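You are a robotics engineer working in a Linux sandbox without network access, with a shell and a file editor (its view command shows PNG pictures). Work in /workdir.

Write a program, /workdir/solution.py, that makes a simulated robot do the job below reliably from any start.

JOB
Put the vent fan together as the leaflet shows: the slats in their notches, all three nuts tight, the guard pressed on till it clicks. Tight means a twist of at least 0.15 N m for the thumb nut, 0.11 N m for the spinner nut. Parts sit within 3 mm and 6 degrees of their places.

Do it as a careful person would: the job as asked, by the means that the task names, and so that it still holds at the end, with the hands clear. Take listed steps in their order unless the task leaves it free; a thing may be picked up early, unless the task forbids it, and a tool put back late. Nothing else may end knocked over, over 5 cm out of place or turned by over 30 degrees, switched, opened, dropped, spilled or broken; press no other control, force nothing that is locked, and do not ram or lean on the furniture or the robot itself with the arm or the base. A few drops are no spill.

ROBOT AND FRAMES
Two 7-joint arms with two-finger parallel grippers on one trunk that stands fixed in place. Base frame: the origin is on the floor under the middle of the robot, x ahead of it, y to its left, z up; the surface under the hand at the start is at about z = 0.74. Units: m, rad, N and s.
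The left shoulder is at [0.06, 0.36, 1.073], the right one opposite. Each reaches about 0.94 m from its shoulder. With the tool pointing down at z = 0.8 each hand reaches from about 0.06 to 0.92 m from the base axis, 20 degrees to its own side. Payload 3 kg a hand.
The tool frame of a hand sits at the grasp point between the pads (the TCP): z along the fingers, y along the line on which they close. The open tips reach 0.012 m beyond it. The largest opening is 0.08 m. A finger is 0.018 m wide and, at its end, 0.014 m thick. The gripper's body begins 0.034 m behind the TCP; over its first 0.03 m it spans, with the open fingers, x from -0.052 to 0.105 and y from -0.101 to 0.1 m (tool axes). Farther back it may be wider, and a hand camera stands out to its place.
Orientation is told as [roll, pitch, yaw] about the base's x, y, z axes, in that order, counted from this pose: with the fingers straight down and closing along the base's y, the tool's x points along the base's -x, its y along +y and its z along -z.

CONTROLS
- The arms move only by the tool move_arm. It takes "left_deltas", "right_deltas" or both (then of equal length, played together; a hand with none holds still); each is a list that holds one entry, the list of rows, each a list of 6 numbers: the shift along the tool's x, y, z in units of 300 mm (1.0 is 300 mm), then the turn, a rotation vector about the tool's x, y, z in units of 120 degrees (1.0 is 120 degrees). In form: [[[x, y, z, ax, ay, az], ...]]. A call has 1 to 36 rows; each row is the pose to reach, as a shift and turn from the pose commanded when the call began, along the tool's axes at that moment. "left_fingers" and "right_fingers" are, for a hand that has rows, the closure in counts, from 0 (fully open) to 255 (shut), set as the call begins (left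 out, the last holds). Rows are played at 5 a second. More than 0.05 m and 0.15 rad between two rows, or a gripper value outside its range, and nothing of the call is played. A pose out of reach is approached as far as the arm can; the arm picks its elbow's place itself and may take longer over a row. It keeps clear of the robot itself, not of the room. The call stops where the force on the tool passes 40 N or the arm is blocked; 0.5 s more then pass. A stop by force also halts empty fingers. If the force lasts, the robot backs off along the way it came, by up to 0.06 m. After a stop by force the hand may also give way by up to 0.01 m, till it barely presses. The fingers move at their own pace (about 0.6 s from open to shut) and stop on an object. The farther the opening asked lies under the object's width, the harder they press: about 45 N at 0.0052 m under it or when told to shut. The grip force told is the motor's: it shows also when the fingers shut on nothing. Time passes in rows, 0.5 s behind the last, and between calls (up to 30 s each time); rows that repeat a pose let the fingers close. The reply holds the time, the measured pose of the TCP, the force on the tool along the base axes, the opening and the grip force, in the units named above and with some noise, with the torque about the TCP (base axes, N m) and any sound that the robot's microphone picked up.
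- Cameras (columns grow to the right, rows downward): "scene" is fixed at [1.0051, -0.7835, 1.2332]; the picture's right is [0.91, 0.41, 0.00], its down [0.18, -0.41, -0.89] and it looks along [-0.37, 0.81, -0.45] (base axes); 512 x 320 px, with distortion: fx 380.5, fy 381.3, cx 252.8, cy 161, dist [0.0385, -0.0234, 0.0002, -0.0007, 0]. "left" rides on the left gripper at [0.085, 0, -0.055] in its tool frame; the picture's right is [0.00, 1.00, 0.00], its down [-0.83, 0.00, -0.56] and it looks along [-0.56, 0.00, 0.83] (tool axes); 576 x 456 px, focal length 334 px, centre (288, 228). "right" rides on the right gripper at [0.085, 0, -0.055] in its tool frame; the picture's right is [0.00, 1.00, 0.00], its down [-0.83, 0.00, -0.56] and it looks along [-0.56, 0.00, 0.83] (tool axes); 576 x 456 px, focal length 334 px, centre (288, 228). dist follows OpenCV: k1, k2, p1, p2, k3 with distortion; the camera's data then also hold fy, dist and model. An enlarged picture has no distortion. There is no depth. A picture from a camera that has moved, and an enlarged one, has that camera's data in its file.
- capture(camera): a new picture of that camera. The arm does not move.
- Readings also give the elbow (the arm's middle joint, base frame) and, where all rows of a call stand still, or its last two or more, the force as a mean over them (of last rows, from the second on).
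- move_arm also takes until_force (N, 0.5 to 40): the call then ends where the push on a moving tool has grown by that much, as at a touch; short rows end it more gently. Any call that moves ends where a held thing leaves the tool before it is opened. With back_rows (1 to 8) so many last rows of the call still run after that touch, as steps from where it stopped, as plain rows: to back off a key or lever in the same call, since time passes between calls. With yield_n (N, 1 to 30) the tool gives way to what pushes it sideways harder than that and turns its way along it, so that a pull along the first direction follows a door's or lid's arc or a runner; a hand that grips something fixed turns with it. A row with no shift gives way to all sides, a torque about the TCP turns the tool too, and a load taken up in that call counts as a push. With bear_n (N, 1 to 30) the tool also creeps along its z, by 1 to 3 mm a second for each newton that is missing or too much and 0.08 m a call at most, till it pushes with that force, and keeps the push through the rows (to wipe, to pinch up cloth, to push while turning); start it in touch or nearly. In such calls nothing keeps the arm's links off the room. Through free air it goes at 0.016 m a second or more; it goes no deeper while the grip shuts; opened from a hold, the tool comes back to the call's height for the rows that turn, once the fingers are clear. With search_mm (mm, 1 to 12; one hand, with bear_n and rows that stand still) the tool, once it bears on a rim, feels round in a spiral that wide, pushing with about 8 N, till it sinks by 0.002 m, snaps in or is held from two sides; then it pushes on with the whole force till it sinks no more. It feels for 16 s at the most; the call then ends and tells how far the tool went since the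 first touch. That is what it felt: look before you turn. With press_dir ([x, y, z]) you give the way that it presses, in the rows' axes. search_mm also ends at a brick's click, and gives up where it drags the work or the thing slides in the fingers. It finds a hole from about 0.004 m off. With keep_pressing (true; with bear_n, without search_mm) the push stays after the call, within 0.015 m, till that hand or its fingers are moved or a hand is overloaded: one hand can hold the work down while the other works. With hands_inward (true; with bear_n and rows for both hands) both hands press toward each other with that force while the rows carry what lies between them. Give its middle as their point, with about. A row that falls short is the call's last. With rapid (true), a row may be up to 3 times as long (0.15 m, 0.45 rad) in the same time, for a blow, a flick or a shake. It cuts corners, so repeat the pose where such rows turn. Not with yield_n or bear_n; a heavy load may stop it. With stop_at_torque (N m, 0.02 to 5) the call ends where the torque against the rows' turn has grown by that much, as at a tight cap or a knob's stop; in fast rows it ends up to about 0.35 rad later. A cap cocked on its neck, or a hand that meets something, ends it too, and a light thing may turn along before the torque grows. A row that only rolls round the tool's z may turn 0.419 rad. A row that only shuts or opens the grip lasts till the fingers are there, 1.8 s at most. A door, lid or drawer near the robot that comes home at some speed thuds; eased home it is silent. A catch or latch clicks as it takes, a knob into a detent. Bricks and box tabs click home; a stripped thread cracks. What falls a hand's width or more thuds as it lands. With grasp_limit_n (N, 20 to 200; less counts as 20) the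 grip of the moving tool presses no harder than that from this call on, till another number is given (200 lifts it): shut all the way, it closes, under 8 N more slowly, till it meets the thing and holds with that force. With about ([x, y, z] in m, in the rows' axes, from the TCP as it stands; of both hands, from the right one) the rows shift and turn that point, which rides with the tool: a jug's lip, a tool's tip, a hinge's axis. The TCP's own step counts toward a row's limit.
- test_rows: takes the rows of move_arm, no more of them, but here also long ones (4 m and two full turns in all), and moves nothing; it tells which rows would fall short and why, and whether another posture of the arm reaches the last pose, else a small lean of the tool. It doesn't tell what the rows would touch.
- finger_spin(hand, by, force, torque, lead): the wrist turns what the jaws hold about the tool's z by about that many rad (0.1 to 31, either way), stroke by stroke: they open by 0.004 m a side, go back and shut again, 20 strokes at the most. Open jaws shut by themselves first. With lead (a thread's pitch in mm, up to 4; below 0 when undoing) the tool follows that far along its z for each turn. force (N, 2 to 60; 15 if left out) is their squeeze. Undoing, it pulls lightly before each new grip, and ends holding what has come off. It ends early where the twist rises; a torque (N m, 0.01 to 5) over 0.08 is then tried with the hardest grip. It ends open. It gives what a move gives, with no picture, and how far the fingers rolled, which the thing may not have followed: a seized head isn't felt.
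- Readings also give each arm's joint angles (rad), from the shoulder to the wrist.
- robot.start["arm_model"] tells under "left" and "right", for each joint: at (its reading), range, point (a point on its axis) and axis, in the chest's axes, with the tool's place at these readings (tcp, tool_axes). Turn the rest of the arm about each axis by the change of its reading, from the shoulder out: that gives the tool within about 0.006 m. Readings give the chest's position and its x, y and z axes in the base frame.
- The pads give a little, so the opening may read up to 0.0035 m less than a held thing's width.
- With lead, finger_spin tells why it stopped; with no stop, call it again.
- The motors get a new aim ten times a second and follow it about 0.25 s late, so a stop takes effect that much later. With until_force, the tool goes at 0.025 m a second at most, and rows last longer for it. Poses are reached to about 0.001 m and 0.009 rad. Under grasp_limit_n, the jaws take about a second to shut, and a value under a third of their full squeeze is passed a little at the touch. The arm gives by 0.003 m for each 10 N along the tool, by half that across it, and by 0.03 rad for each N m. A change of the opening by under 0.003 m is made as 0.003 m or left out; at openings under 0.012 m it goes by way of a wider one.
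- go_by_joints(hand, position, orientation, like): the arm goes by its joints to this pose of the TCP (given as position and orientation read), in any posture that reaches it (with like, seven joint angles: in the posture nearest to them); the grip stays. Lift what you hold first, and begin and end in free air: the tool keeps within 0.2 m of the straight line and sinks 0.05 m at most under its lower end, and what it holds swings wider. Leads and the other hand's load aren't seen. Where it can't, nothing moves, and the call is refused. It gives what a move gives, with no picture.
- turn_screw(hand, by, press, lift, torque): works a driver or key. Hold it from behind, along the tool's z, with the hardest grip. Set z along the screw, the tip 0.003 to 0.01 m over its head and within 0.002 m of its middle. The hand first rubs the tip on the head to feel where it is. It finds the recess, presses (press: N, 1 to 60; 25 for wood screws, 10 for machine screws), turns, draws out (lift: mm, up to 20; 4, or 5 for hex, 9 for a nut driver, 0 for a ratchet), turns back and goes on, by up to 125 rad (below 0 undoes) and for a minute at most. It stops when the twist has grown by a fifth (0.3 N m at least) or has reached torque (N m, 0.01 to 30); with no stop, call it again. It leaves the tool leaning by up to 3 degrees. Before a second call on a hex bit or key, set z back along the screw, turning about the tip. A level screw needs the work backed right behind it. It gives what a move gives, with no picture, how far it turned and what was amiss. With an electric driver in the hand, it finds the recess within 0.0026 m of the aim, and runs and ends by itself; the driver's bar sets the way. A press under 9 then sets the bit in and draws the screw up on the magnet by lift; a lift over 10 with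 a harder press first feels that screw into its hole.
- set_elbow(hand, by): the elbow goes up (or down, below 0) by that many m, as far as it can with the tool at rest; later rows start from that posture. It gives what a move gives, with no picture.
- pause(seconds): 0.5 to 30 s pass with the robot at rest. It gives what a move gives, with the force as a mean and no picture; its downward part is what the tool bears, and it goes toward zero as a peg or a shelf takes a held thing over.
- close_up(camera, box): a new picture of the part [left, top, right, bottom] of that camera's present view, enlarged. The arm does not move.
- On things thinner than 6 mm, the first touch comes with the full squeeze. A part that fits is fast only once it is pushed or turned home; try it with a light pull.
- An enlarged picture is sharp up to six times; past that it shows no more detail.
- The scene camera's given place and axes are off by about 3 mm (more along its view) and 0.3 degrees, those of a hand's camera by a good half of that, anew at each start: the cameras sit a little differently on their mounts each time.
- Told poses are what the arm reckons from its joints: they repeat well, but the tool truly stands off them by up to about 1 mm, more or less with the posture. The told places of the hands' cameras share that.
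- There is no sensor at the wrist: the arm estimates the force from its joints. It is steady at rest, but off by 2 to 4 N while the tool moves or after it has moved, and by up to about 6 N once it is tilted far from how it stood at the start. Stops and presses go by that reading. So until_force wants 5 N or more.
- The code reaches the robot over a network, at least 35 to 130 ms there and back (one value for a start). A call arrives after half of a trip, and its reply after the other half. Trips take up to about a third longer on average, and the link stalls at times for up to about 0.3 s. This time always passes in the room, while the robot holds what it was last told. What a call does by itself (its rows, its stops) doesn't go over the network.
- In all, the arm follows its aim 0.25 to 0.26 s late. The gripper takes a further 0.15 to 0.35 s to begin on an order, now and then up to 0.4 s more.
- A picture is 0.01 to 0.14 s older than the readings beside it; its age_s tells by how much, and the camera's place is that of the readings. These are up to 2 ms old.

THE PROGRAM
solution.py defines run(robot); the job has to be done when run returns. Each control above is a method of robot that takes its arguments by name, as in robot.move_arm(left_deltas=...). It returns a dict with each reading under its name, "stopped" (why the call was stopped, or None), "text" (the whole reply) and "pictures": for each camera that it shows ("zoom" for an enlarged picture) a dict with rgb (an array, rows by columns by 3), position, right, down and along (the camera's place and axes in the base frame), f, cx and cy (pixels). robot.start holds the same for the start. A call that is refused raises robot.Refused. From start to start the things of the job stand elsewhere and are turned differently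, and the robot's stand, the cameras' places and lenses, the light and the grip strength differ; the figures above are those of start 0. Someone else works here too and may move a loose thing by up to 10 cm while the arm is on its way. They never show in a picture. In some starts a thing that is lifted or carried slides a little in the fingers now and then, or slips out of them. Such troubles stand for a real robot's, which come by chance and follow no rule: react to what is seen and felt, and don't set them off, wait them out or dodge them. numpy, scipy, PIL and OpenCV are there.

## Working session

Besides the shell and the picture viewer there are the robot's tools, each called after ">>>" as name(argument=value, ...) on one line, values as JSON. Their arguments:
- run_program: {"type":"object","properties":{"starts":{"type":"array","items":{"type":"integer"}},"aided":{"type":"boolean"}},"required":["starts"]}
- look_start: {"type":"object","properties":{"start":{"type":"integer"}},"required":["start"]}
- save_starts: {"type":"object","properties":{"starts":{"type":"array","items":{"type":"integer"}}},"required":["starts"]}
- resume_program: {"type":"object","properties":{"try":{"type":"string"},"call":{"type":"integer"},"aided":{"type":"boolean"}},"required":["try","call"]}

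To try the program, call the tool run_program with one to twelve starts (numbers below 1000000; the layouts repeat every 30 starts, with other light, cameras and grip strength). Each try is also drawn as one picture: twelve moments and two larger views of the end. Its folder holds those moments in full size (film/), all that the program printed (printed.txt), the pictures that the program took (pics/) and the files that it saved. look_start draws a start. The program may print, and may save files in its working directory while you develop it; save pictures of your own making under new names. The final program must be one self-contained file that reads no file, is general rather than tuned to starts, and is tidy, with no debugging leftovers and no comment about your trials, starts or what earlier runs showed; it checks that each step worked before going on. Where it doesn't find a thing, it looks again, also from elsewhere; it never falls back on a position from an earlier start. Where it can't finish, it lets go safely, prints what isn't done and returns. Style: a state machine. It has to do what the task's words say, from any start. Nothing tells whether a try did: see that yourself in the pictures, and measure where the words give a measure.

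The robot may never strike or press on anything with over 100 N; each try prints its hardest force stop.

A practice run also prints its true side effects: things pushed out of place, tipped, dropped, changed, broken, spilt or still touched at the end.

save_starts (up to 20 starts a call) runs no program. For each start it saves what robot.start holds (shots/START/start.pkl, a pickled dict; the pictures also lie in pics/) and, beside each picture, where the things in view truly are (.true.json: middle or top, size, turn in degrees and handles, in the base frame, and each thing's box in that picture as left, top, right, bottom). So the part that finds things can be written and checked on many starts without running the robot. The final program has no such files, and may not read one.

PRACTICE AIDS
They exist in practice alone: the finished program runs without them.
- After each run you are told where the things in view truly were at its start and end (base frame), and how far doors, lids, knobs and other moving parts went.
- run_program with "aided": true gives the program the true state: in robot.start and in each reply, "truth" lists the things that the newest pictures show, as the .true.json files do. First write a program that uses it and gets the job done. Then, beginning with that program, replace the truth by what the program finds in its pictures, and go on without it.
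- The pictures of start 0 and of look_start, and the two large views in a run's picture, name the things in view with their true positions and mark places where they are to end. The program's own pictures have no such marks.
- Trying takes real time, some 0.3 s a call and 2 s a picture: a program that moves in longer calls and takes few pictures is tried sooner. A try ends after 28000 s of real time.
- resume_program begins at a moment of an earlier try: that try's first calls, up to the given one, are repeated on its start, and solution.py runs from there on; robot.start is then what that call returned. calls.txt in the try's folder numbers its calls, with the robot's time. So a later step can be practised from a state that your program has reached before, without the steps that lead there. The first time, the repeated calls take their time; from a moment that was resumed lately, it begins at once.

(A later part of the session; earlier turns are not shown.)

```bash
cd /workdir && ls && wc -l src/*.py dev/*.py && cat build.sh && cat src/p4_arm.py
```

```text
__pycache__
build.sh
dev
mont.py
pics
runs
shots
solution.py
src
src_v1
start0
   162 src/p1_geometry.py
   163 src/p2_shapes.py
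   257 src/p3_vision.py
   134 src/p4_arm.py
   249 src/p5_bench.py
   364 src/p6_job.py
    55 dev/base.py
    28 dev/c1.py
    20 dev/c2.py
     9 dev/c3.py
     8 dev/c4.py
    37 dev/e1.py
    34 dev/e10.py
    26 dev/e11.py
    37 dev/e12.py
    48 dev/e2.py
    55 dev/e3.py
    20 dev/e4.py
    22 dev/e5.py
    23 dev/e6.py
    56 dev/e7.py
    10 dev/e8.py
    12 dev/e9.py
    67 dev/hook.py
    22 dev/lay.py
    77 dev/lib.py
     4 dev/s1.py
    17 dev/s2.py
     6 dev/s3.py
    11 dev/s4.py
     6 dev/s5.py
    20 dev/s6.py
    17 dev/strokes.py
    14 dev/t1.py
    37 dev/t2.py
    20 dev/t3.py
    42 dev/tk.py
    11 dev/twist.py
     6 dev/v1.py
     6 dev/v2.py
     6 dev/v3.py
    10 dev/x1.py
    16 dev/x2.py
    33 dev/x3.py
    22 dev/x4.py
  2299 total
#!/bin/bash
# build.sh final | dev [extra.py]
cd /workdir
if [ "$1" = final ]; then cat src/p[0-9]*.py > solution.py; else cat src/p[0-9]*.py $2 dev/hook.py > solution.py; fi
python -m py_compile solution.py && wc -l solution.py


# ---------------------------------------------------------------- the arms

FLIP = np.array([-1.0, 1.0, -1.0])
WIDEST = 0.08
TRAVEL = 0.89


class Setback(Exception):
    """A step didn't work out."""


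class Link:
    """The robot, its latest readings and what it has heard."""

    def __init__(self, robot):
        self.robot, self.reply, self.sounds = robot, robot.start, []

    def call(self, control, **arguments):
        try:
            self.reply = getattr(self.robot, control)(**arguments)
        except self.robot.Refused as refusal:
            raise Setback(f"{control} was refused: {refusal}") from refusal
        self.sounds += [line for line in self.reply["text"].splitlines() if line.startswith("heard")]
        return self.reply

    def heard(self, *words):
        return any(word in sound for sound in self.sounds for word in words)


class Arm:
    """One arm with its gripper and camera.

    Rows count from the commanded pose, which the arm misses by a little each time. So that pose is kept
    as the aim, and is drawn toward the readings only slowly.
    """

    def __init__(self, link, side):
        self.link, self.side = link, side
        self.sign = 1 if side == "left" else -1
        self.shoulder = np.array([0.06, self.sign * 0.36, 1.073])
        self.mount = MOUNT
        self.aim, self.trust = self.pose, 1

    def reading(self, name):
        return self.link.reply[f"{self.side}_{name}"]

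    @property
    def pose(self):
        return pose_of(self.reading("position"), Rotation.from_euler("xyz", self.reading("orientation")).as_matrix())

    @property
    def opening(self):
        return self.reading("opening")

    def wrist(self, pose):
        """How far the wrist is turned from the middle of its range at this pose."""
        x, y, _ = pose[:3, 3] - self.shoulder
        return wrap(yaw_of(pose) - np.arctan2(y, x) + self.sign * 45 * DEG)

    def slack(self, pose):
        """How far inside the arm's reach a pose lies; the wrist's range counts 0.1 m a radian."""
        reach = 0.81 - np.linalg.norm(pose[:2, 3] - self.shoulder[:2])
        return min(reach, 0.1 * (155 * DEG - abs(self.wrist(pose))))

    def line(self, start, end, stride):
        """Poses along the straight way, turning the way that the wrist can."""
        first, last = (np.r_[pose[:3, 3], Rotation.from_matrix(pose[:3, :3]).as_euler("xyz")] for pose in (start, end))
        change = last - first
        change[5] = self.wrist(end) - self.wrist(start) + wrap(change[5] - self.wrist(end) + self.wrist(start))
        count = int(max(np.linalg.norm(change[:3]) / stride, np.linalg.norm(change[3:]) / 0.13)) + 1
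        steps = first + np.outer(np.arange(1, count + 1) / count, change)
        return [pose_of(step[:3], Rotation.from_euler("xyz", step[3:]).as_matrix()) for step in steps]

    def send(self, rows, opening=None, **options):
        """Plays rows of shift (m) and turn (rad) in the hand's axes; tells why the call was stopped, if it was."""
        rows = np.array(rows, float)
        options[f"{self.side}_deltas"] = [(rows * np.r_[FLIP / 0.3, FLIP / (120 * DEG)]).tolist()]
        if opening is not None:
            options[f"{self.side}_fingers"] = round(255 * (1 - opening / WIDEST))
        stopped = self.link.call("move_arm", **options)["stopped"]
        self.aim = self.aim @ pose_of(rows[-1, :3], spin(rows[-1, 3:]))
        if stopped and "until_force" not in options:
            self.aim, self.trust = self.pose, 1
            raise Setback(f"the {self.side} arm was stopped: {stopped}")
        return stopped

    def play(self, poses, opening=None, **options):
        return self.send([step_between(self.aim, pose) for pose in poses], opening, **options)

    def follow(self, poses, opening=None):
        """Goes through the poses, where nothing should be in the way."""
        for i in range(0, len(poses), 20):
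            part = poses[i:i + 20]
            self.play(part + part[-1:], opening)
            distance, turn = gap(self.pose, self.aim)
            self.trust = 1 if distance > 2.5 * MM or turn > 1.2 * DEG else min(self.trust + 1, 8)
            step = step_between(self.aim, self.pose) / self.trust
            self.aim = self.aim @ pose_of(step[:3], spin(step[3:]))
            if distance > 12 * MM or turn > 4 * DEG:
                raise Setback(f"the {self.side} arm fell short")

    def go(self, *targets, opening=None, stride=0.035):
        ends = [self.aim, *targets]
        self.follow([pose for start, end in zip(ends, targets) for pose in self.line(start, end, stride)], opening)

    def travel(self, target, opening=None):
        """Goes up, across and down."""
        corners = [at_height(pose, TRAVEL) for pose in (self.aim, target) if pose[2, 3] < TRAVEL - 5 * MM]
        self.go(*corners, target, opening=opening)

    def lower(self, target):
        """Goes gently to a pose nearby and stops at a touch; gives the height by which it fell short."""
        start = self.aim
        if self.play(self.line(start, target, max(4 * MM, gap(start, target)[0] / 30)), until_force=7):
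            self.aim = min(self.line(start, target, 0.2 * MM), key=lambda pose: gap(pose, self.pose)[0])
        return self.pose[2, 3] - target[2, 3]

    def rise(self, height):
        self.play(self.line(self.aim, raised(self.aim, height), 0.015))

    def fingers(self, opening):
        self.send([np.zeros(6)], opening)

    def roll(self, angle, sink=0.0, press=0.0):
        """Turns the hand about its own axis, anticlockwise from above; it sinks on the way, and by press at once."""
        count = int(abs(angle) / 0.39) + 1
        shares = np.r_[np.zeros(2 * (press > 0)), np.arange(1, count + 1) / count]
        self.send(np.outer(shares, (0, 0, -sink, 0, 0, angle)) - (0, 0, press, 0, 0, 0))

    def look(self):
        picture = self.link.robot.capture(camera=self.side)["pictures"][self.side]
        return View(picture, self.reading("position"), self.opening, self.mount)
```

```bash
cd /workdir && cat src/p5_bench.py
```

```text
# ---------------------------------------------------------------- handling the parts

@dataclass(frozen=True)
class Part:
    """A kind of part and how it is handled; lengths in mm."""
    name: str
    shape: Shape
    side: str       # the arm that handles it
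    height: float
    hold: float     # the grasp point's height over its underside
    width: float    # the opening when it is held
    gape: float     # the opening with which the fingers come down
    lift: float     # its underside's height over the table when it is carried


SLAT_PART = Part("slat", SLAT, "left", 9, 16.5, 6.7, 20, 52)
HOUSING_PART = Part("housing", HOUSING, "right", 72, 41, 41.6, 50, 38)
NUT_PART = Part("thumb nut", NUT, "right", 17, 20, 21.6, 34, 40)
WHEEL_PART = Part("fan wheel", WHEEL, "left", 22, 27, 30.8, 42, 52)
SPINNER_PART = Part("spinner nut", SPINNER, "right", 18, 17.5, 21.9, 34, 43)
GUARD_PART = Part("guard", GUARD, "left", 42, 44, 30.5, 45, 43)

HAND_OUTLINE = MM * np.array([(x, y, 34) for x in (-26, 26) for y in range(-100, 101, 25)]
                             + [(x, y, 48) for x in (-105, -70, 50) for y in (-25, 25)]
                             + [(0, y, -12) for y in (-35, 35)])
FEELERS = MM * np.array([(0, 0), (1.2, 0), (-1.2, 0), (0, 1.2), (0, -1.2), (2.4, 0), (-2.4, 0)])
OVER_TUBE = TABLE + 98 * MM
BERTH = 0.135


@dataclass
class Load:
    """A part in a hand."""
    part: Part
    pose: np.ndarray    # in the hand's axes
    support: float = 0.0


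class Bench:
    """What is known of the table, and the skills that the job's steps share."""

    def __init__(self, robot):
        self.link = Link(robot)
        self.arms = {side: Arm(self.link, side) for side in ("left", "right")}
        self.left, self.right = self.arms.values()
        self.trays, self.leaflet = {}, None
        self.work, self.shape = None, FRAME     # where the frame lies, and what it has grown into
        self.spot = None                        # where it should lie
        self.load = None
        self.home = None                        # where the latest part was taken from
        self.stray = None                       # a part that may lie anyhow, and about where
        self.misses = Counter()

    def park(self, arm):
        rest = upright(self.leaflet[0, 3] + 0.03, arm.sign * 0.42, 1.03)
        if gap(arm.pose, rest)[0] > 20 * MM:
            arm.travel(rest)

    def use(self, side):
        """Gives an arm, with the other out of its way."""
        self.park(self.right if side == "left" else self.left)
        return self.arms[side]

    def room(self, arm, hand, beside_tube=False):
        """The least that the hand has to spare: to the leaflet, to its arm's limits and to the housing's tube."""
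        points = carry(hand, HAND_OUTLINE)
        ahead = carry(inverse(self.leaflet), points)
        spare = [arm.slack(hand), (ahead[:, 0] + ahead[:, 2] / LEAFLET_SLOPE).min()]
        if beside_tube:
            local = carry(inverse(self.work), points)
            spare.append(np.maximum(np.linalg.norm(local[:, :2], axis=1) - 56 * MM, local[:, 2] - 96 * MM).min())
        return min(*spare, 20 * MM)

    def overlook(self, arm, centre, height):
        """A picture of the table about a place."""
        arm.travel(upright(max(centre[0] - 0.05, self.leaflet[0, 3]), np.clip(centre[1], -0.42, 0.42), height))
        return arm.look()

    def locate(self, arm):
        """Measures the work anew, looking farther round if it has moved; gives a picture of it."""
        shape, spread = self.shape, lying(self.shape, 1 * MM)
        for ahead, aside, height in ((0, 0, 0.98), (0, 0, 1.05), (0.06, 0.08 * arm.sign, 1.05), (0.06, 0, 1.05)):
            centre = self.work[:2, 3] + (ahead, aside)
            view = self.overlook(arm, centre, height)
            fits = [fit(shape, self.work, [view], spread)]
            if fits[0][1] < 0.8:
                fits += [fit(shape, pose, [view], spread) for pose, _ in find(shape, view, centre, 0.16, TABLE)]
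            pose, support = max(fits, key=lambda pair: pair[1])
            if support > 0.65:
                self.work = upright(*pose[:3, 3], yaw_of(self.work) + wrap(yaw_of(pose) - yaw_of(self.work), shape.period))
                if np.linalg.norm(centre - pose[:2, 3]) < 0.04 and height < 1:
                    return view
                return self.overlook(arm, pose[:2, 3], 0.98)
        raise Setback("the work is not in sight")

    def on_work(self, pose):
        return np.abs(carry(inverse(self.work), pose[:3, 3])[:2]).max() < 82 * MM

    def on_tray(self, pose):
        return any(cv2.pointPolygonTest(np.float32(corners), np.float32(pose[:2, 3]), False) > 0
                   for corners in self.trays.values())

    def seek(self, arm, part):
        """The pose of a loose part that lies level: on its tray, or else round about."""
        tray, work = self.trays[part.side].mean(0), self.work[:2, 3]
        for centre in (tray, (tray + work) / 2, tray + (0.1, 0), tray + (0, arm.sign * 0.1), work + (0.08, 0)):
            view = self.overlook(arm, centre, 1.03)
            found = [pose for floor in (TRAY_FLOOR, TABLE) for pose, support in find(part.shape, view, centre, 0.24, floor, 12)
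                     if support > 0.75 and self.on_tray(pose) == (floor > TABLE) and not self.on_work(pose)
                     and carry(inverse(self.leaflet), pose[:3, 3])[0] > 0]
            if found:
                pose = sorted(found, key=lambda pose: apart(pose, self.work))[self.misses[part.name] % len(found)]
                if part is HOUSING_PART:
                    turns = [pose @ upright(0, 0, 0, turn) for turn in (0, np.pi / 2)]
                    pose = max(turns, key=lambda turn: fit(HOLES, turn, [view], [0.3 * MM] * 3 + [1e-6] * 3, 1 * MM)[1])
                return pose
        raise Setback(f"no {part.name} is in sight")

    def choose_grip(self, arm, part, pose, goals):
        """The hand's pose in the part's axes that leaves most room, where it is taken and at one of its goals."""
        misses = self.misses[part.name]
        liked = (0 if part.side == "left" else np.pi / 2) + 1.1 * misses
        step = np.pi if part is SLAT_PART else np.pi / 2 if part is HOUSING_PART else np.pi / 12
        along = (0, 0, 20, -20)[misses % 4] if part is SLAT_PART else 0
        grips = [upright(along * MM, 0, part.hold * MM, yaw) for yaw in np.arange(0, 2 * np.pi, step)]

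        def merit(grip):
            there = max((self.room(arm, goal @ grip) for goal in goals), default=1)
            here = self.room(arm, pose @ grip, self.shape is not FRAME)
            return min(here, there) + MM * np.cos(yaw_of(pose @ grip) - liked)

        return max(grips, key=merit)

    def grip(self, arm, part, pose, spread, goals=()):
        """Goes to a part, measures it twice on the way, and grips it where it lies."""
        shape, grip = part.shape, self.choose_grip(arm, part, pose, goals)
        hover = (part.height - part.hold + 22) * MM
        arm.travel(raised(shifted(pose @ grip, z=hover), 0.1), part.gape * MM)
        far = arm.look()
        pose, support = fit(shape, pose, [far], lying(shape), 4 * MM)
        if support > 0.5:
            arm.go(shifted(pose @ grip, z=hover))
            near = arm.look()
            support = fit(shape, pose, [near], spread)[1]
        if support < 0.55:
            raise Setback(f"the {part.name} has moved")
        pose, _ = fit(shape, pose, [far, near], spread)
        arm.go(shifted(pose @ grip, z=hover))
        self.misses[part.name] += 1
        if arm.lower(pose @ grip) > 3 * MM:
            raise Setback(f"the fingers met something at the {part.name}")
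        arm.fingers(0)
        if abs(arm.opening / MM - part.width) > 2:
            self.stray = part, pose
            raise Setback(f"the fingers missed the {part.name}")
        self.misses[part.name] = 0
        self.load = Load(part, inverse(arm.pose) @ pose)
        self.load.pose[1, 3] = 0

    def fetch(self, part, goals=()):
        """Finds a part, grips it, and notes how it sits in the fingers."""
        arm = self.use(part.side)
        self.home = self.seek(arm, part)
        self.grip(arm, part, self.home, lying(part.shape, 0.7 * MM), goals)
        pose, self.load.support = fit(part.shape, arm.pose @ self.load.pose, [arm.look()], lying(part.shape, 0.02 * MM))
        if self.load.support < 0.5:
            raise Setback(f"the {part.name} sits badly in the fingers")
        self.load.pose = inverse(arm.pose) @ pose
        return arm

    def hand_for(self, pose):
        """The hand's pose that gives the held part this pose."""
        return pose @ inverse(self.load.pose)

    def turned_for(self, pose, yaw):
        """The pose of a round held part at this place when the hand has this yaw."""
        return upright(*pose[:3, 3], yaw + yaw_of(self.load.pose))

    def bring(self, arm, pose):
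        """Carries the held part to a pose: low, but within a berth of the tube high enough to clear it."""
        goal, drop = self.hand_for(pose), self.load.pose[2, 3]
        low = TABLE + self.load.part.lift * MM - drop
        way = arm.line(arm.aim, goal, 5 * MM)
        near = [hand for hand in way if apart(hand, self.work) < BERTH]
        if self.shape is FRAME or min(apart(hand, self.work) for hand in way) > 0.085:
            corners = [at_height(hand, max(low, way[0][2, 3])) for hand in (arm.aim, goal)]
        else:
            corners = [at_height(hand, low) for hand in (arm.aim, near[0]) if apart(arm.aim, self.work) > BERTH]
            corners += [at_height(hand, OVER_TUBE - drop) for hand in (near[0], near[-1])]
            corners += [at_height(goal, corners[-1][2, 3])] * (apart(goal, self.work) > BERTH)
        arm.go(*corners, goal)

    def inspect(self, arm):
        """Checks that the held part still sits in the fingers as it did; gives the picture."""
        load = self.load
        view, expected = arm.look(), arm.pose @ load.pose
        pose, support = fit(load.part.shape, expected, [view], (1 * MM, 1 * MM, 0.3 * MM, 0.02, 0.02, 0.02), 2 * MM)
        distance, turn = gap(pose, expected)
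        if abs(arm.opening / MM - load.part.width) > 2 or support < load.support - 0.35 or distance > 2 * MM or turn > 3 * DEG:
            raise Setback(f"the {load.part.name} has slid in the fingers")
        return view

    def measure(self, shape, guess, views, spread, others=()):
        """Fits a shape to pictures in which the held part hides some of it."""
        others = [*others, *((self.load.part.shape, view.hand @ self.load.pose) for view in views)]
        return fit(shape, guess, views, spread, others=others)

    def confirm(self, shape, guess, views, others=()):
        """The pose of the work, or of a part of it, as seen past the held part."""
        pose, support = self.measure(shape, guess, views, lying(shape, 0.7 * MM), others)
        if support < 0.5 or apart(pose, guess) > 5 * MM:
            raise Setback("the work isn't where it was")
        return pose

    def set_down(self, arm, pose, hover, allowed):
        """Lowers the held part to a pose; where it lands more than allowed above it, feels round for the way in."""
        for x, y in FEELERS:
            hand = shifted(self.hand_for(pose), x, y)
            arm.go(at_height(arm.aim, hand[2, 3] + hover), raised(hand, hover), stride=0.02)
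            if arm.lower(raised(hand, -2 * MM)) < allowed + 2 * MM:
                return
        raise Setback(f"the {self.load.part.name} doesn't go into its place")

    def release(self, arm, gape):
        arm.rise(0.5 * MM)
        arm.fingers(gape * MM)
        self.load = None

    def put_back(self, arm):
        """Lays the held part down where it was taken from."""
        part, home = self.load.part, self.home
        if not part.shape.period:
            home = self.turned_for(home, np.pi / 2 * (part.side == "right"))
        homes = [home @ upright(0, 0, 0, turn) for turn in (0, np.pi)]
        home = max(homes, key=lambda home: self.room(arm, self.hand_for(home)))
        self.bring(arm, raised(home, 20 * MM))
        arm.lower(self.hand_for(raised(home, -4 * MM)))
        self.release(arm, part.gape)
        self.stray = part, home

    def clear_hands(self):
        """Lets go of whatever is gripped, and lifts the hands."""
        for arm in self.arms.values():
            if arm.reading("gripper_force") > 5:
                arm.fingers(arm.opening + 10 * MM)
            if arm.pose[2, 3] < TRAVEL - 5 * MM:
                arm.go(at_height(arm.aim, TRAVEL), stride=0.02)
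```

```bash
cd /workdir && cat src/p6_job.py && cat dev/hook.py
```

```text
# ---------------------------------------------------------------- the job

FRAME_YAW = -45 * DEG
PITCH, THREAD = 1 * MM, 6 * MM
PROBE = 8 * DEG
PATIENCE = 8


@dataclass(frozen=True)
class Screwing:
    """How a kind of nut is done up."""
    part: Part
    stroke: float   # the turn of one grip
    twist: float    # N m that count as tight
    press: float    # how far the hand bears down in the last strokes, so that the table holds the fan


THUMB_SCREWING = Screwing(NUT_PART, 60 * DEG, 0.15, 0)
SPINNER_SCREWING = Screwing(SPINNER_PART, 180 * DEG, 0.11, 3 * MM)


class Job(Bench):
    """The leaflet's steps as states. Each looks, acts, and names the state that follows."""

    def __init__(self, robot):
        super().__init__(robot)
        self.tight_nuts = 0
        self.step = "survey"    # the step to go back to after a setback

    # ---- finding the way about

    def survey(self):
        """Calibrates the cameras; finds trays, leaflet and frame, and a spot to work on."""
        tries = self.misses["survey"]
        self.misses["survey"] += 1
        for arm in self.arms.values():
            x, y, z = arm.pose[:3, 3]
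            arm.go(upright(x, np.clip(y, -0.42, 0.42), max(z, 1.04)), opening=WIDEST)
        for arm in self.arms.values():
            arm.go(upright(0.46 + 0.05 * (0, -1, 1)[tries % 3], arm.sign * (0.22 + 0.03 * (tries % 2)), 1.05))
        views = []
        for side, arm in self.arms.items():
            mount, support = find_mount(arm.look())
            if support < 0.85:
                raise Setback(f"the {side} fingers aren't seen clearly")
            arm.mount = mount
            views.append(arm.look())
            self.trays[side] = find_tray(views[-1])
            if self.trays[side] is None:
                raise Setback(f"the {side} tray is not in sight")
        leaflet = find_leaflet(views, min(tray[:, 0].min() for tray in self.trays.values()))
        low, high = self.trays["right"][:, 1].max(), self.trays["left"][:, 1].min()
        frames = [pair for view in views for pair in find(FRAME, view, (0.65, (low + high) / 2), 0.24, TABLE)]
        if leaflet is None or not frames:
            raise Setback("the leaflet or the frame is not in sight")
        self.leaflet, self.work = leaflet, max(frames, key=lambda pair: pair[1])[0]
        x, y, _ = carry(leaflet, (0.133, (low + high) / 2, 0))
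        self.spot = upright(x, y, TABLE, FRAME_YAW)
        return "slats"

    def on_spot(self):
        return apart(self.work, self.spot) < 10 * MM and abs(wrap(yaw_of(self.work) - yaw_of(self.spot))) < 6 * DEG

    def slide(self, arm, grips, width, gape):
        """Slides the work to its spot and turns it there, by the grip that leaves most room."""
        self.misses["slide"] += 1
        if self.misses["slide"] > 2 * PATIENCE:
            raise Setback("the work doesn't stay on its spot")
        start, turn = self.work, wrap(yaw_of(self.spot) - yaw_of(self.work))
        shift = np.r_[self.spot[:2, 3] - start[:2, 3], 0]
        way = [pose_of(shift * share) @ start for share in np.linspace(0, 1, int(np.linalg.norm(shift) / 0.012) + 2)]
        options = []
        for angle in (turn, turn - np.sign(turn) * 2 * np.pi, turn / 2, turn / 4):
            turning = [way[-1] @ upright(0, 0, 0, a) for a in np.linspace(0, angle, int(abs(angle) / 0.1) + 2)]
            for grip in grips:
                hands = [pose @ grip for pose in way + turning]
                merit = min(self.room(arm, hand) for hand in hands) - 4 * MM * abs(wrap(turn - angle)) - MM * abs(angle)
                options.append((merit + 0.3 * MM * np.cos(arm.wrist(hands[len(hands) // 2])), grip, hands))
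        _, grip, hands = max(options, key=lambda option: option[0])
        arm.travel(raised(hands[0], 0.06), gape * MM)
        pose, support = fit(self.shape, start, [arm.look()], lying(self.shape, 1 * MM))
        if support < 0.5 or apart(pose, start) > 4 * MM:
            raise Setback("the work isn't where it was")
        arm.go(raised(pose @ grip, 0.055))
        if arm.lower(pose @ grip) > 3 * MM:
            raise Setback("the fingers met something at the work")
        arm.fingers(0)
        if abs(arm.opening / MM - width) > 3.5:
            raise Setback("the fingers missed the work")
        try:
            arm.follow([at_height(hand, arm.aim[2, 3]) for hand in hands])
        finally:
            self.work = at_height(levelled(arm.pose @ inverse(grip)), start[2, 3])
        arm.fingers(gape * MM)

    def slide_frame(self):
        bars = ((69.3, 0, np.pi / 2), (-10, 68, 0), (-10, -68, 0))
        grips = [upright(x * MM, y * MM, 21 * MM, yaw + half) for x, y, yaw in bars for half in (0, np.pi)]
        self.slide(self.use("left"), grips, 22, 34)

    def slide_case(self):
        height = (HOUSING_SEAT + HOUSING_PART.hold) * MM
        grips = [upright(0, 0, height, yaw) for yaw in np.arange(0, 2 * np.pi, np.pi / 12)]
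        self.slide(self.use("right"), grips, HOUSING_PART.width, HOUSING_PART.gape)

    # ---- slats and housing

    def notch(self, x):
        """The pose of a slat in the notches at x."""
        return self.work @ upright(x * MM, 0, SLAT_SEAT * MM, -np.pi / 2)

    def sits(self, view, shape, seat, others=()):
        pose, support = fit(shape, seat, [view], lying(shape), 2 * MM, others)
        return support > 0.8 and apart(pose, seat) < 2.5 * MM

    def slats(self):
        """Lays the next slat, from the label's side on."""
        view = self.locate(self.use("left"))
        if not self.on_spot():
            self.slide_frame()
            return "slats"
        empty = [x for x in NOTCHES if not self.sits(view, SLAT, self.notch(x), [(FRAME, self.work)])]
        if not empty:
            return "housing"
        arm = self.fetch(SLAT_PART, [self.notch(empty[0])])
        self.bring(arm, raised(self.notch(empty[0]), 18 * MM))
        self.work = self.confirm(FRAME, self.work, [self.inspect(arm)])
        self.set_down(arm, self.notch(empty[0]), 14 * MM, 7.5 * MM)
        self.release(arm, 13)
        if not self.sits(self.locate(arm), SLAT, self.notch(empty[0]), [(FRAME, self.work)]):
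            self.stray = SLAT_PART, self.notch(empty[0])
            raise Setback("the slat doesn't lie in its notches")
        return "slats"

    def housing(self):
        """Sets the housing over the studs."""
        self.locate(self.use("right"))
        if not self.on_spot():
            return "slats"
        goals = [self.work @ upright(0, 0, HOUSING_SEAT * MM, half) for half in (0, np.pi)]
        arm = self.fetch(HOUSING_PART, goals)
        goal = max(goals, key=lambda goal: self.room(arm, self.hand_for(goal)) + MM * np.cos(arm.wrist(self.hand_for(goal))))
        self.bring(arm, raised(goal, 20 * MM))
        self.inspect(arm)
        self.set_down(arm, goal, 17 * MM, 3 * MM)
        self.release(arm, HOUSING_PART.gape)
        self.shape = CASE
        return "thumb_nut"

    # ---- nuts

    def height_on_thread(self, view, shape, seat):
        """How far above its seat a nut stands on a thread; None if there is none."""
        spread = (0.4 * MM, 0.4 * MM, 3 * MM, 1e-6, 1e-6, 1e-6)
        pose, support = max((fit(shape, raised(seat, share * THREAD), [view], spread) for share in (0, 0.5, 1)),
                            key=lambda pair: pair[1])
        if support > 0.6 and apart(pose, seat) < 2.5 * MM and view.painted(shape, pose) > 0.4:
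            return pose[2, 3] - seat[2, 3]
        return None

    def regrip(self, screwing, seat, height, yaw):
        """Grips a nut that stands on its thread."""
        arm, part = self.right, screwing.part
        hand = upright(*seat[:2, 3], seat[2, 3] + height + part.hold * MM, yaw)
        arm.travel(raised(hand, 25 * MM), part.gape * MM)
        if arm.lower(hand) > 3 * MM:
            raise Setback(f"the fingers met something at the {part.name}")
        arm.fingers(0)

    def stroke(self, screwing, angle, press=0.0):
        """Turns the gripped nut, lets go and grips anew; gives the twist that the nut bore at the end."""
        arm, part = self.right, screwing.part
        if abs(arm.opening / MM - part.width) > 2:
            raise Setback(f"the fingers have lost the {part.name}")
        arm.roll(-angle, PITCH * angle / (2 * np.pi), press)
        bearing = arm.reading("ft_torque")[2]
        arm.fingers(31 * MM)
        twist = bearing - arm.reading("ft_torque")[2]
        arm.roll(angle, -press)
        arm.fingers(0)
        return twist

    def screw(self, screwing, height):
        """Runs the gripped nut down by about this height, then goes on in short strokes till it bears its twist."""
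        turn = 2 * np.pi * height / PITCH - 60 * DEG
        while turn > PROBE:
            self.stroke(screwing, min(turn, screwing.stroke))
            turn -= screwing.stroke
        enough, tight = screwing.twist + 0.03, 0
        for angle in [PROBE] * 14 + [60 * DEG, PROBE, PROBE] * 18:
            twist = self.stroke(screwing, angle, screwing.press)
            tight = tight + 1 if twist > enough else 0
            if tight == 2:
                return self.clear_hands()
        raise Setback(f"the {screwing.part.name} doesn't come tight")

    def stud(self, sign=-1):
        """The seat of the nut on the right-hand stud (or on the left-hand one)."""
        studs = [self.work @ upright(side * STUD * MM, -side * STUD * MM, NUT_SEAT * MM) for side in (-1, 1)]
        return max(studs, key=lambda stud: sign * stud[1, 3])

    def facing(self):
        """The yaw at which a hand on the right-hand stud faces the tube."""
        x, y = self.work[:2, 3] - self.stud()[:2, 3]
        return np.arctan2(y, x)

    def block(self):
        """Sets the left fingers either side of the frame's left corner, so that the frame cannot turn."""
        hand = shifted(upright(*self.work[:2, 3], self.work[2, 3] + 19 * MM, self.facing() + np.pi), x=-112 * MM)
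        self.left.travel(shifted(hand, x=-20 * MM, z=40 * MM), 27 * MM)
        self.left.go(raised(hand, 22 * MM))
        if self.left.lower(hand) > 3 * MM:
            raise Setback("the left fingers met something at the frame's corner")

    def thumb_nut(self):
        """Turns a stud to the right-hand side, sets a thumb nut on it and does that up."""
        arm = self.use("right")
        view = self.locate(arm)
        if not self.on_spot():
            self.slide_case()
            return "thumb_nut"
        yaws = [self.facing() + side * THUMB_SCREWING.stroke / 2 for side in (-1, 1)]
        height = self.height_on_thread(view, NUT, self.stud())
        if height is None:
            self.fetch(NUT_PART)
            views = []
            for yaw in yaws:
                self.bring(arm, self.turned_for(raised(self.stud(), 20 * MM), yaw))
                views.append(self.inspect(arm))
            self.work = self.confirm(CASE, self.work, views)
            stud, _ = self.measure(BARE_STUD, self.stud(), views, (1 * MM, 1 * MM, 1e-6, 1e-6, 1e-6, 1e-6))
            self.set_down(arm, self.turned_for(raised(stud, THREAD), yaws[1]), 8 * MM, 2 * MM)
            self.load, height = None, THREAD
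        else:
            self.regrip(THUMB_SCREWING, self.stud(), height, yaws[1])
            height -= 1.5 * MM
        self.block()
        self.screw(THUMB_SCREWING, height)
        height = self.height_on_thread(self.locate(self.use("right")), NUT, self.stud())
        if height is None or height > 2.5 * MM:
            raise Setback("the thumb nut isn't down")
        self.tight_nuts += 1
        if self.tight_nuts == 2:
            return "wheel"
        self.spot = self.spot @ upright(0, 0, 0, np.pi)
        return "thumb_nut"

    # ---- what goes on the shaft and the tube

    def on_axis(self, height):
        return raised(self.work, height * MM)

    def over_tube(self, part, yaw, others=()):
        """Fetches a part and holds it over the shaft; gives its pose there at the height of the frame's underside."""
        arm = self.fetch(part)
        self.bring(arm, self.turned_for(at_height(self.work, OVER_TUBE), yaw))
        view = self.inspect(arm)
        if part is GUARD_PART:
            return self.turned_for(self.confirm(CASE, self.work, [view]), yaw)
        housing = self.confirm(HOUSING, self.on_axis(HOUSING_SEAT), [view], others)
        return self.turned_for(raised(housing, -HOUSING_SEAT * MM), yaw)

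    def wheel(self):
        """Slips the fan wheel onto the shaft."""
        arm = self.use("left")
        if self.sits(self.locate(arm), WHEEL, self.on_axis(WHEEL_SEAT), [(CASE, self.work)]):
            return "spinner"
        self.set_down(arm, raised(self.over_tube(WHEEL_PART, 0), WHEEL_SEAT * MM), 36 * MM, 2.5 * MM)
        self.release(arm, 38)
        return "wheel"

    def spinner(self):
        """Sets the spinner nut on the shaft and does it up."""
        arm, yaw = self.use("right"), 170 * DEG
        height = self.height_on_thread(self.locate(arm), SPINNER, self.on_axis(SPINNER_SEAT))
        if height is None:
            axis = self.over_tube(SPINNER_PART, yaw, [(WHEEL, self.on_axis(WHEEL_SEAT))])
            self.set_down(arm, raised(axis, SPINNER_SEAT * MM + THREAD), 8 * MM, 2 * MM)
            self.load, height = None, THREAD
        else:
            self.regrip(SPINNER_SCREWING, self.on_axis(SPINNER_SEAT), height, yaw)
            height -= 1.5 * MM
        self.screw(SPINNER_SCREWING, height)
        height = self.height_on_thread(self.locate(arm), SPINNER, self.on_axis(SPINNER_SEAT))
        if height is None or height > 2.5 * MM:
            raise Setback("the spinner nut isn't down")
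        return "guard"

    def guard(self):
        """Sets the guard on the tube and presses till it clicks."""
        arm = self.use("left")
        self.locate(arm)
        seat = raised(self.over_tube(GUARD_PART, 0), GUARD_SEAT * MM)
        self.link.sounds.clear()
        self.set_down(arm, seat, 14 * MM, 4 * MM)
        for _ in range(3):
            arm.send(np.zeros((15, 6)), bear_n=30)
            for _ in range(6):
                if arm.reading("ft_force")[2] > 6:
                    arm.rise(0.3 * MM * arm.reading("ft_force")[2])
            arm.aim, arm.trust = arm.pose, 1
            if self.link.heard("snap", "click"):
                self.release(arm, GUARD_PART.gape)
                self.shape = FAN
                return "finish"
        raise Setback("the guard doesn't click")

    def finish(self):
        """Checks that the guard sits, and takes the hands away."""
        self.locate(self.use("left"))
        self.park(self.left)

    # ---- after a setback

    def recover(self):
        """Lays a held part back, notes a lost one, and lifts the hands."""
        if self.load:
            part, arm = self.load.part, self.arms[self.load.part.side]
            if arm.opening > part.width * MM / 2:
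                self.put_back(arm)
            else:
                self.stray, self.load = (part, arm.pose), None
        self.clear_hands()
        return "retrieve" if self.stray else self.step

    def placed(self, part, pose):
        """Whether a part at this pose is built in."""
        seats = {SLAT_PART: [self.notch(x) for x in NOTCHES], NUT_PART: [self.stud(-1), self.stud(1)],
                 WHEEL_PART: [self.on_axis(WHEEL_SEAT)], SPINNER_PART: [self.on_axis(SPINNER_SEAT)]}.get(part, [])
        return tilt_of(pose) < 3 * DEG and any(apart(pose, seat) < 3 * MM and gap(pose, seat)[0] < 8 * MM for seat in seats)

    def retrieve(self):
        """Looks for a part that has gone astray; unless it lies level and free, brings it back to its tray."""
        part, place = self.stray
        arm, centre = self.use(part.side), place[:2, 3]
        views = [self.overlook(arm, centre + (0, side * 0.04), 0.98) for side in (-1, 1)]
        floors = TABLE + MM * np.array([4, 12, 20] + [32, 56, 70, 84] * (self.shape is CASE))
        found = [pose for pose, _ in find_askew(part.shape, views, centre, 0.12, floors) if not self.placed(part, pose)]
        for pose in found:
            if self.on_work(pose) or tilt_of(pose) > 4 * DEG or pose[2, 3] > TRAY_FLOOR + 3 * MM:
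                self.grip(arm, part, pose, ASKEW)
                self.put_back(arm)
                return "retrieve"
        self.stray = None
        return self.step


def run(robot):
    job, state, setbacks = Job(robot), "survey", Counter()
    while state:
        if state not in ("recover", "retrieve"):
            job.step = state
        try:
            state = getattr(job, state)()
        except Setback as setback:
            print(f"{state}: {setback}")
            setbacks[job.step] += 1
            if setbacks[job.step] > PATIENCE:
                print(f"Not done: {job.step} and what follows.")
                return job.clear_hands()
            state = "recover"
    print("Done.")


# ---- development wrapper
import pickle as _pk, time as _tm, traceback as _tb
_T0 = _tm.time(); _LOG = open('log.txt', 'w'); _VIEWS = []; _SEEN = {}
def _log(*a): print(*a, file=_LOG, flush=True)
def _sh(T): return ' '.join(f'{x:.1f}' for x in np.r_[T[:3, 3] * 1000, Rotation.from_matrix(T[:3, :3]).as_euler('xyz', degrees=True)])
def _nm(shape): return next((k for k, v in globals().items() if v is shape), '?')
class _Logged:
    def __init__(s, r): s.r = r; s.start = r.start; s.Refused = r.Refused; s.n = 0; s.pics = 0; s.truth(r.start)
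    def truth(s, r):
        for t in r.get('truth') or []:
            key = (tuple(t['centre']), t['yaw'], t['tilt'], tuple(t['foot_top_z']))
            if key not in _SEEN.setdefault(t['name'], set()):
                _SEEN[t['name']].add(key); _log('      TRUTH', t['name'], t['centre'], t['yaw'], t['tilt'], t['foot_top_z'])
    def __getattr__(s, name):
        def call(**k):
            r = getattr(s.r, name)(**k); s.n += 1
            if name in ('capture', 'close_up'): s.pics += 1; _log(f'#{s.n} PIC {s.pics}', k); s.truth(r); return r
            if name == 'test_rows': return r
            h = k.get('hand') or ('left' if 'left_deltas' in k else 'right')
            extra = [l[:200] for l in r['text'].split('\n') if not l.startswith(('left_', 'right_', 'chest', 'time_s', 'left joints', 'right joints', 'stops so far', 'truth'))]
            o = {a: b for a, b in k.items() if not a.endswith('deltas') and a != 'hand'}
            rows = len((k.get(h + '_deltas') or [[]])[0])
            _log(f"#{s.n} {name[:6]} {h[0].upper()} t={r['time_s']} n={rows} {o or ''} p={np.round(np.array(r[h+'_position'])*1000,1).tolist()} o={np.degrees(r[h+'_orientation']).round(1).tolist()} F={r[h+'_ft_force']} Tz={r[h+'_ft_torque'][2]} j={r[h+'_joint angles'][:3]} w={_tm.time()-_T0:.0f} op={r[h+'_opening']*1000:.1f} g={r[h+'_gripper_force']} {extra or ''}")
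            s.truth(r)
            return r
        return call
_depth = [0]
_fit, _find, _vinit = fit, find, View.__init__
def fit(shape, guess, views, spread, *a, **k):
    T, q = _fit(shape, guess, views, spread, *a, **k)
    if not _depth[0]: _log(f'   fit {_nm(shape)} v={[v.index for v in views]} {_sh(T)} q={q:.2f} moved={np.round((T[:3,3]-guess[:3,3])*1e3,1)}')
    return T, q
def find(shape, view, *a, **k):
    _depth[0] += 1; r = _find(shape, view, *a, **k); _depth[0] -= 1
    _log(f'   find {_nm(shape)} v={view.index}', *[f'[{_sh(T)} q={q:.2f}]' for T, q in r])
    return r
_askew = find_askew
def find_askew(shape, views, *a, **k):
    _depth[0] += 1; r = _askew(shape, views, *a, **k); _depth[0] -= 1
    _log(f'   askew {_nm(shape)} v={[v.index for v in views]}', *[f'[{_sh(T)} q={q:.2f}]' for T, q in r])
    return r
_stroke = Job.stroke
def _st(self, screwing, angle, press=0.0):
    t = _stroke(self, screwing, angle, press); _log(f'   twist {angle/DEG:.0f} {t:.2f}'); return t
Job.stroke = _st
def _init(self, picture, place, opening, mount):
    _vinit(self, picture, place, opening, mount); self.index = len(_VIEWS) + 1
    _VIEWS.append(({k: v for k, v in picture.items() if k != 'rgb'}, place, opening, mount)); _pk.dump(_VIEWS, open('views.pkl', 'wb'))
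View.__init__ = _init
_print = print
def print(*a, **k):
    _print(*a, **k)
    if 'file' not in k: _log('>>>', *a)
_run = run
def run(robot):
    try: _run(_Logged(robot))
    except Exception: _log(_tb.format_exc()); raise
if 'Job' in globals():
    def _wrap(name):
        f = getattr(Job, name)
        def g(self, *a, **k):
            _log('==', name); return f(self, *a, **k)
        setattr(Job, name, g)
    for _n, _f in list(vars(Job).items()):
        if callable(_f) and _f.__code__.co_argcount == 1 and _n not in ('on_spot', 'facing'): _wrap(_n)
```

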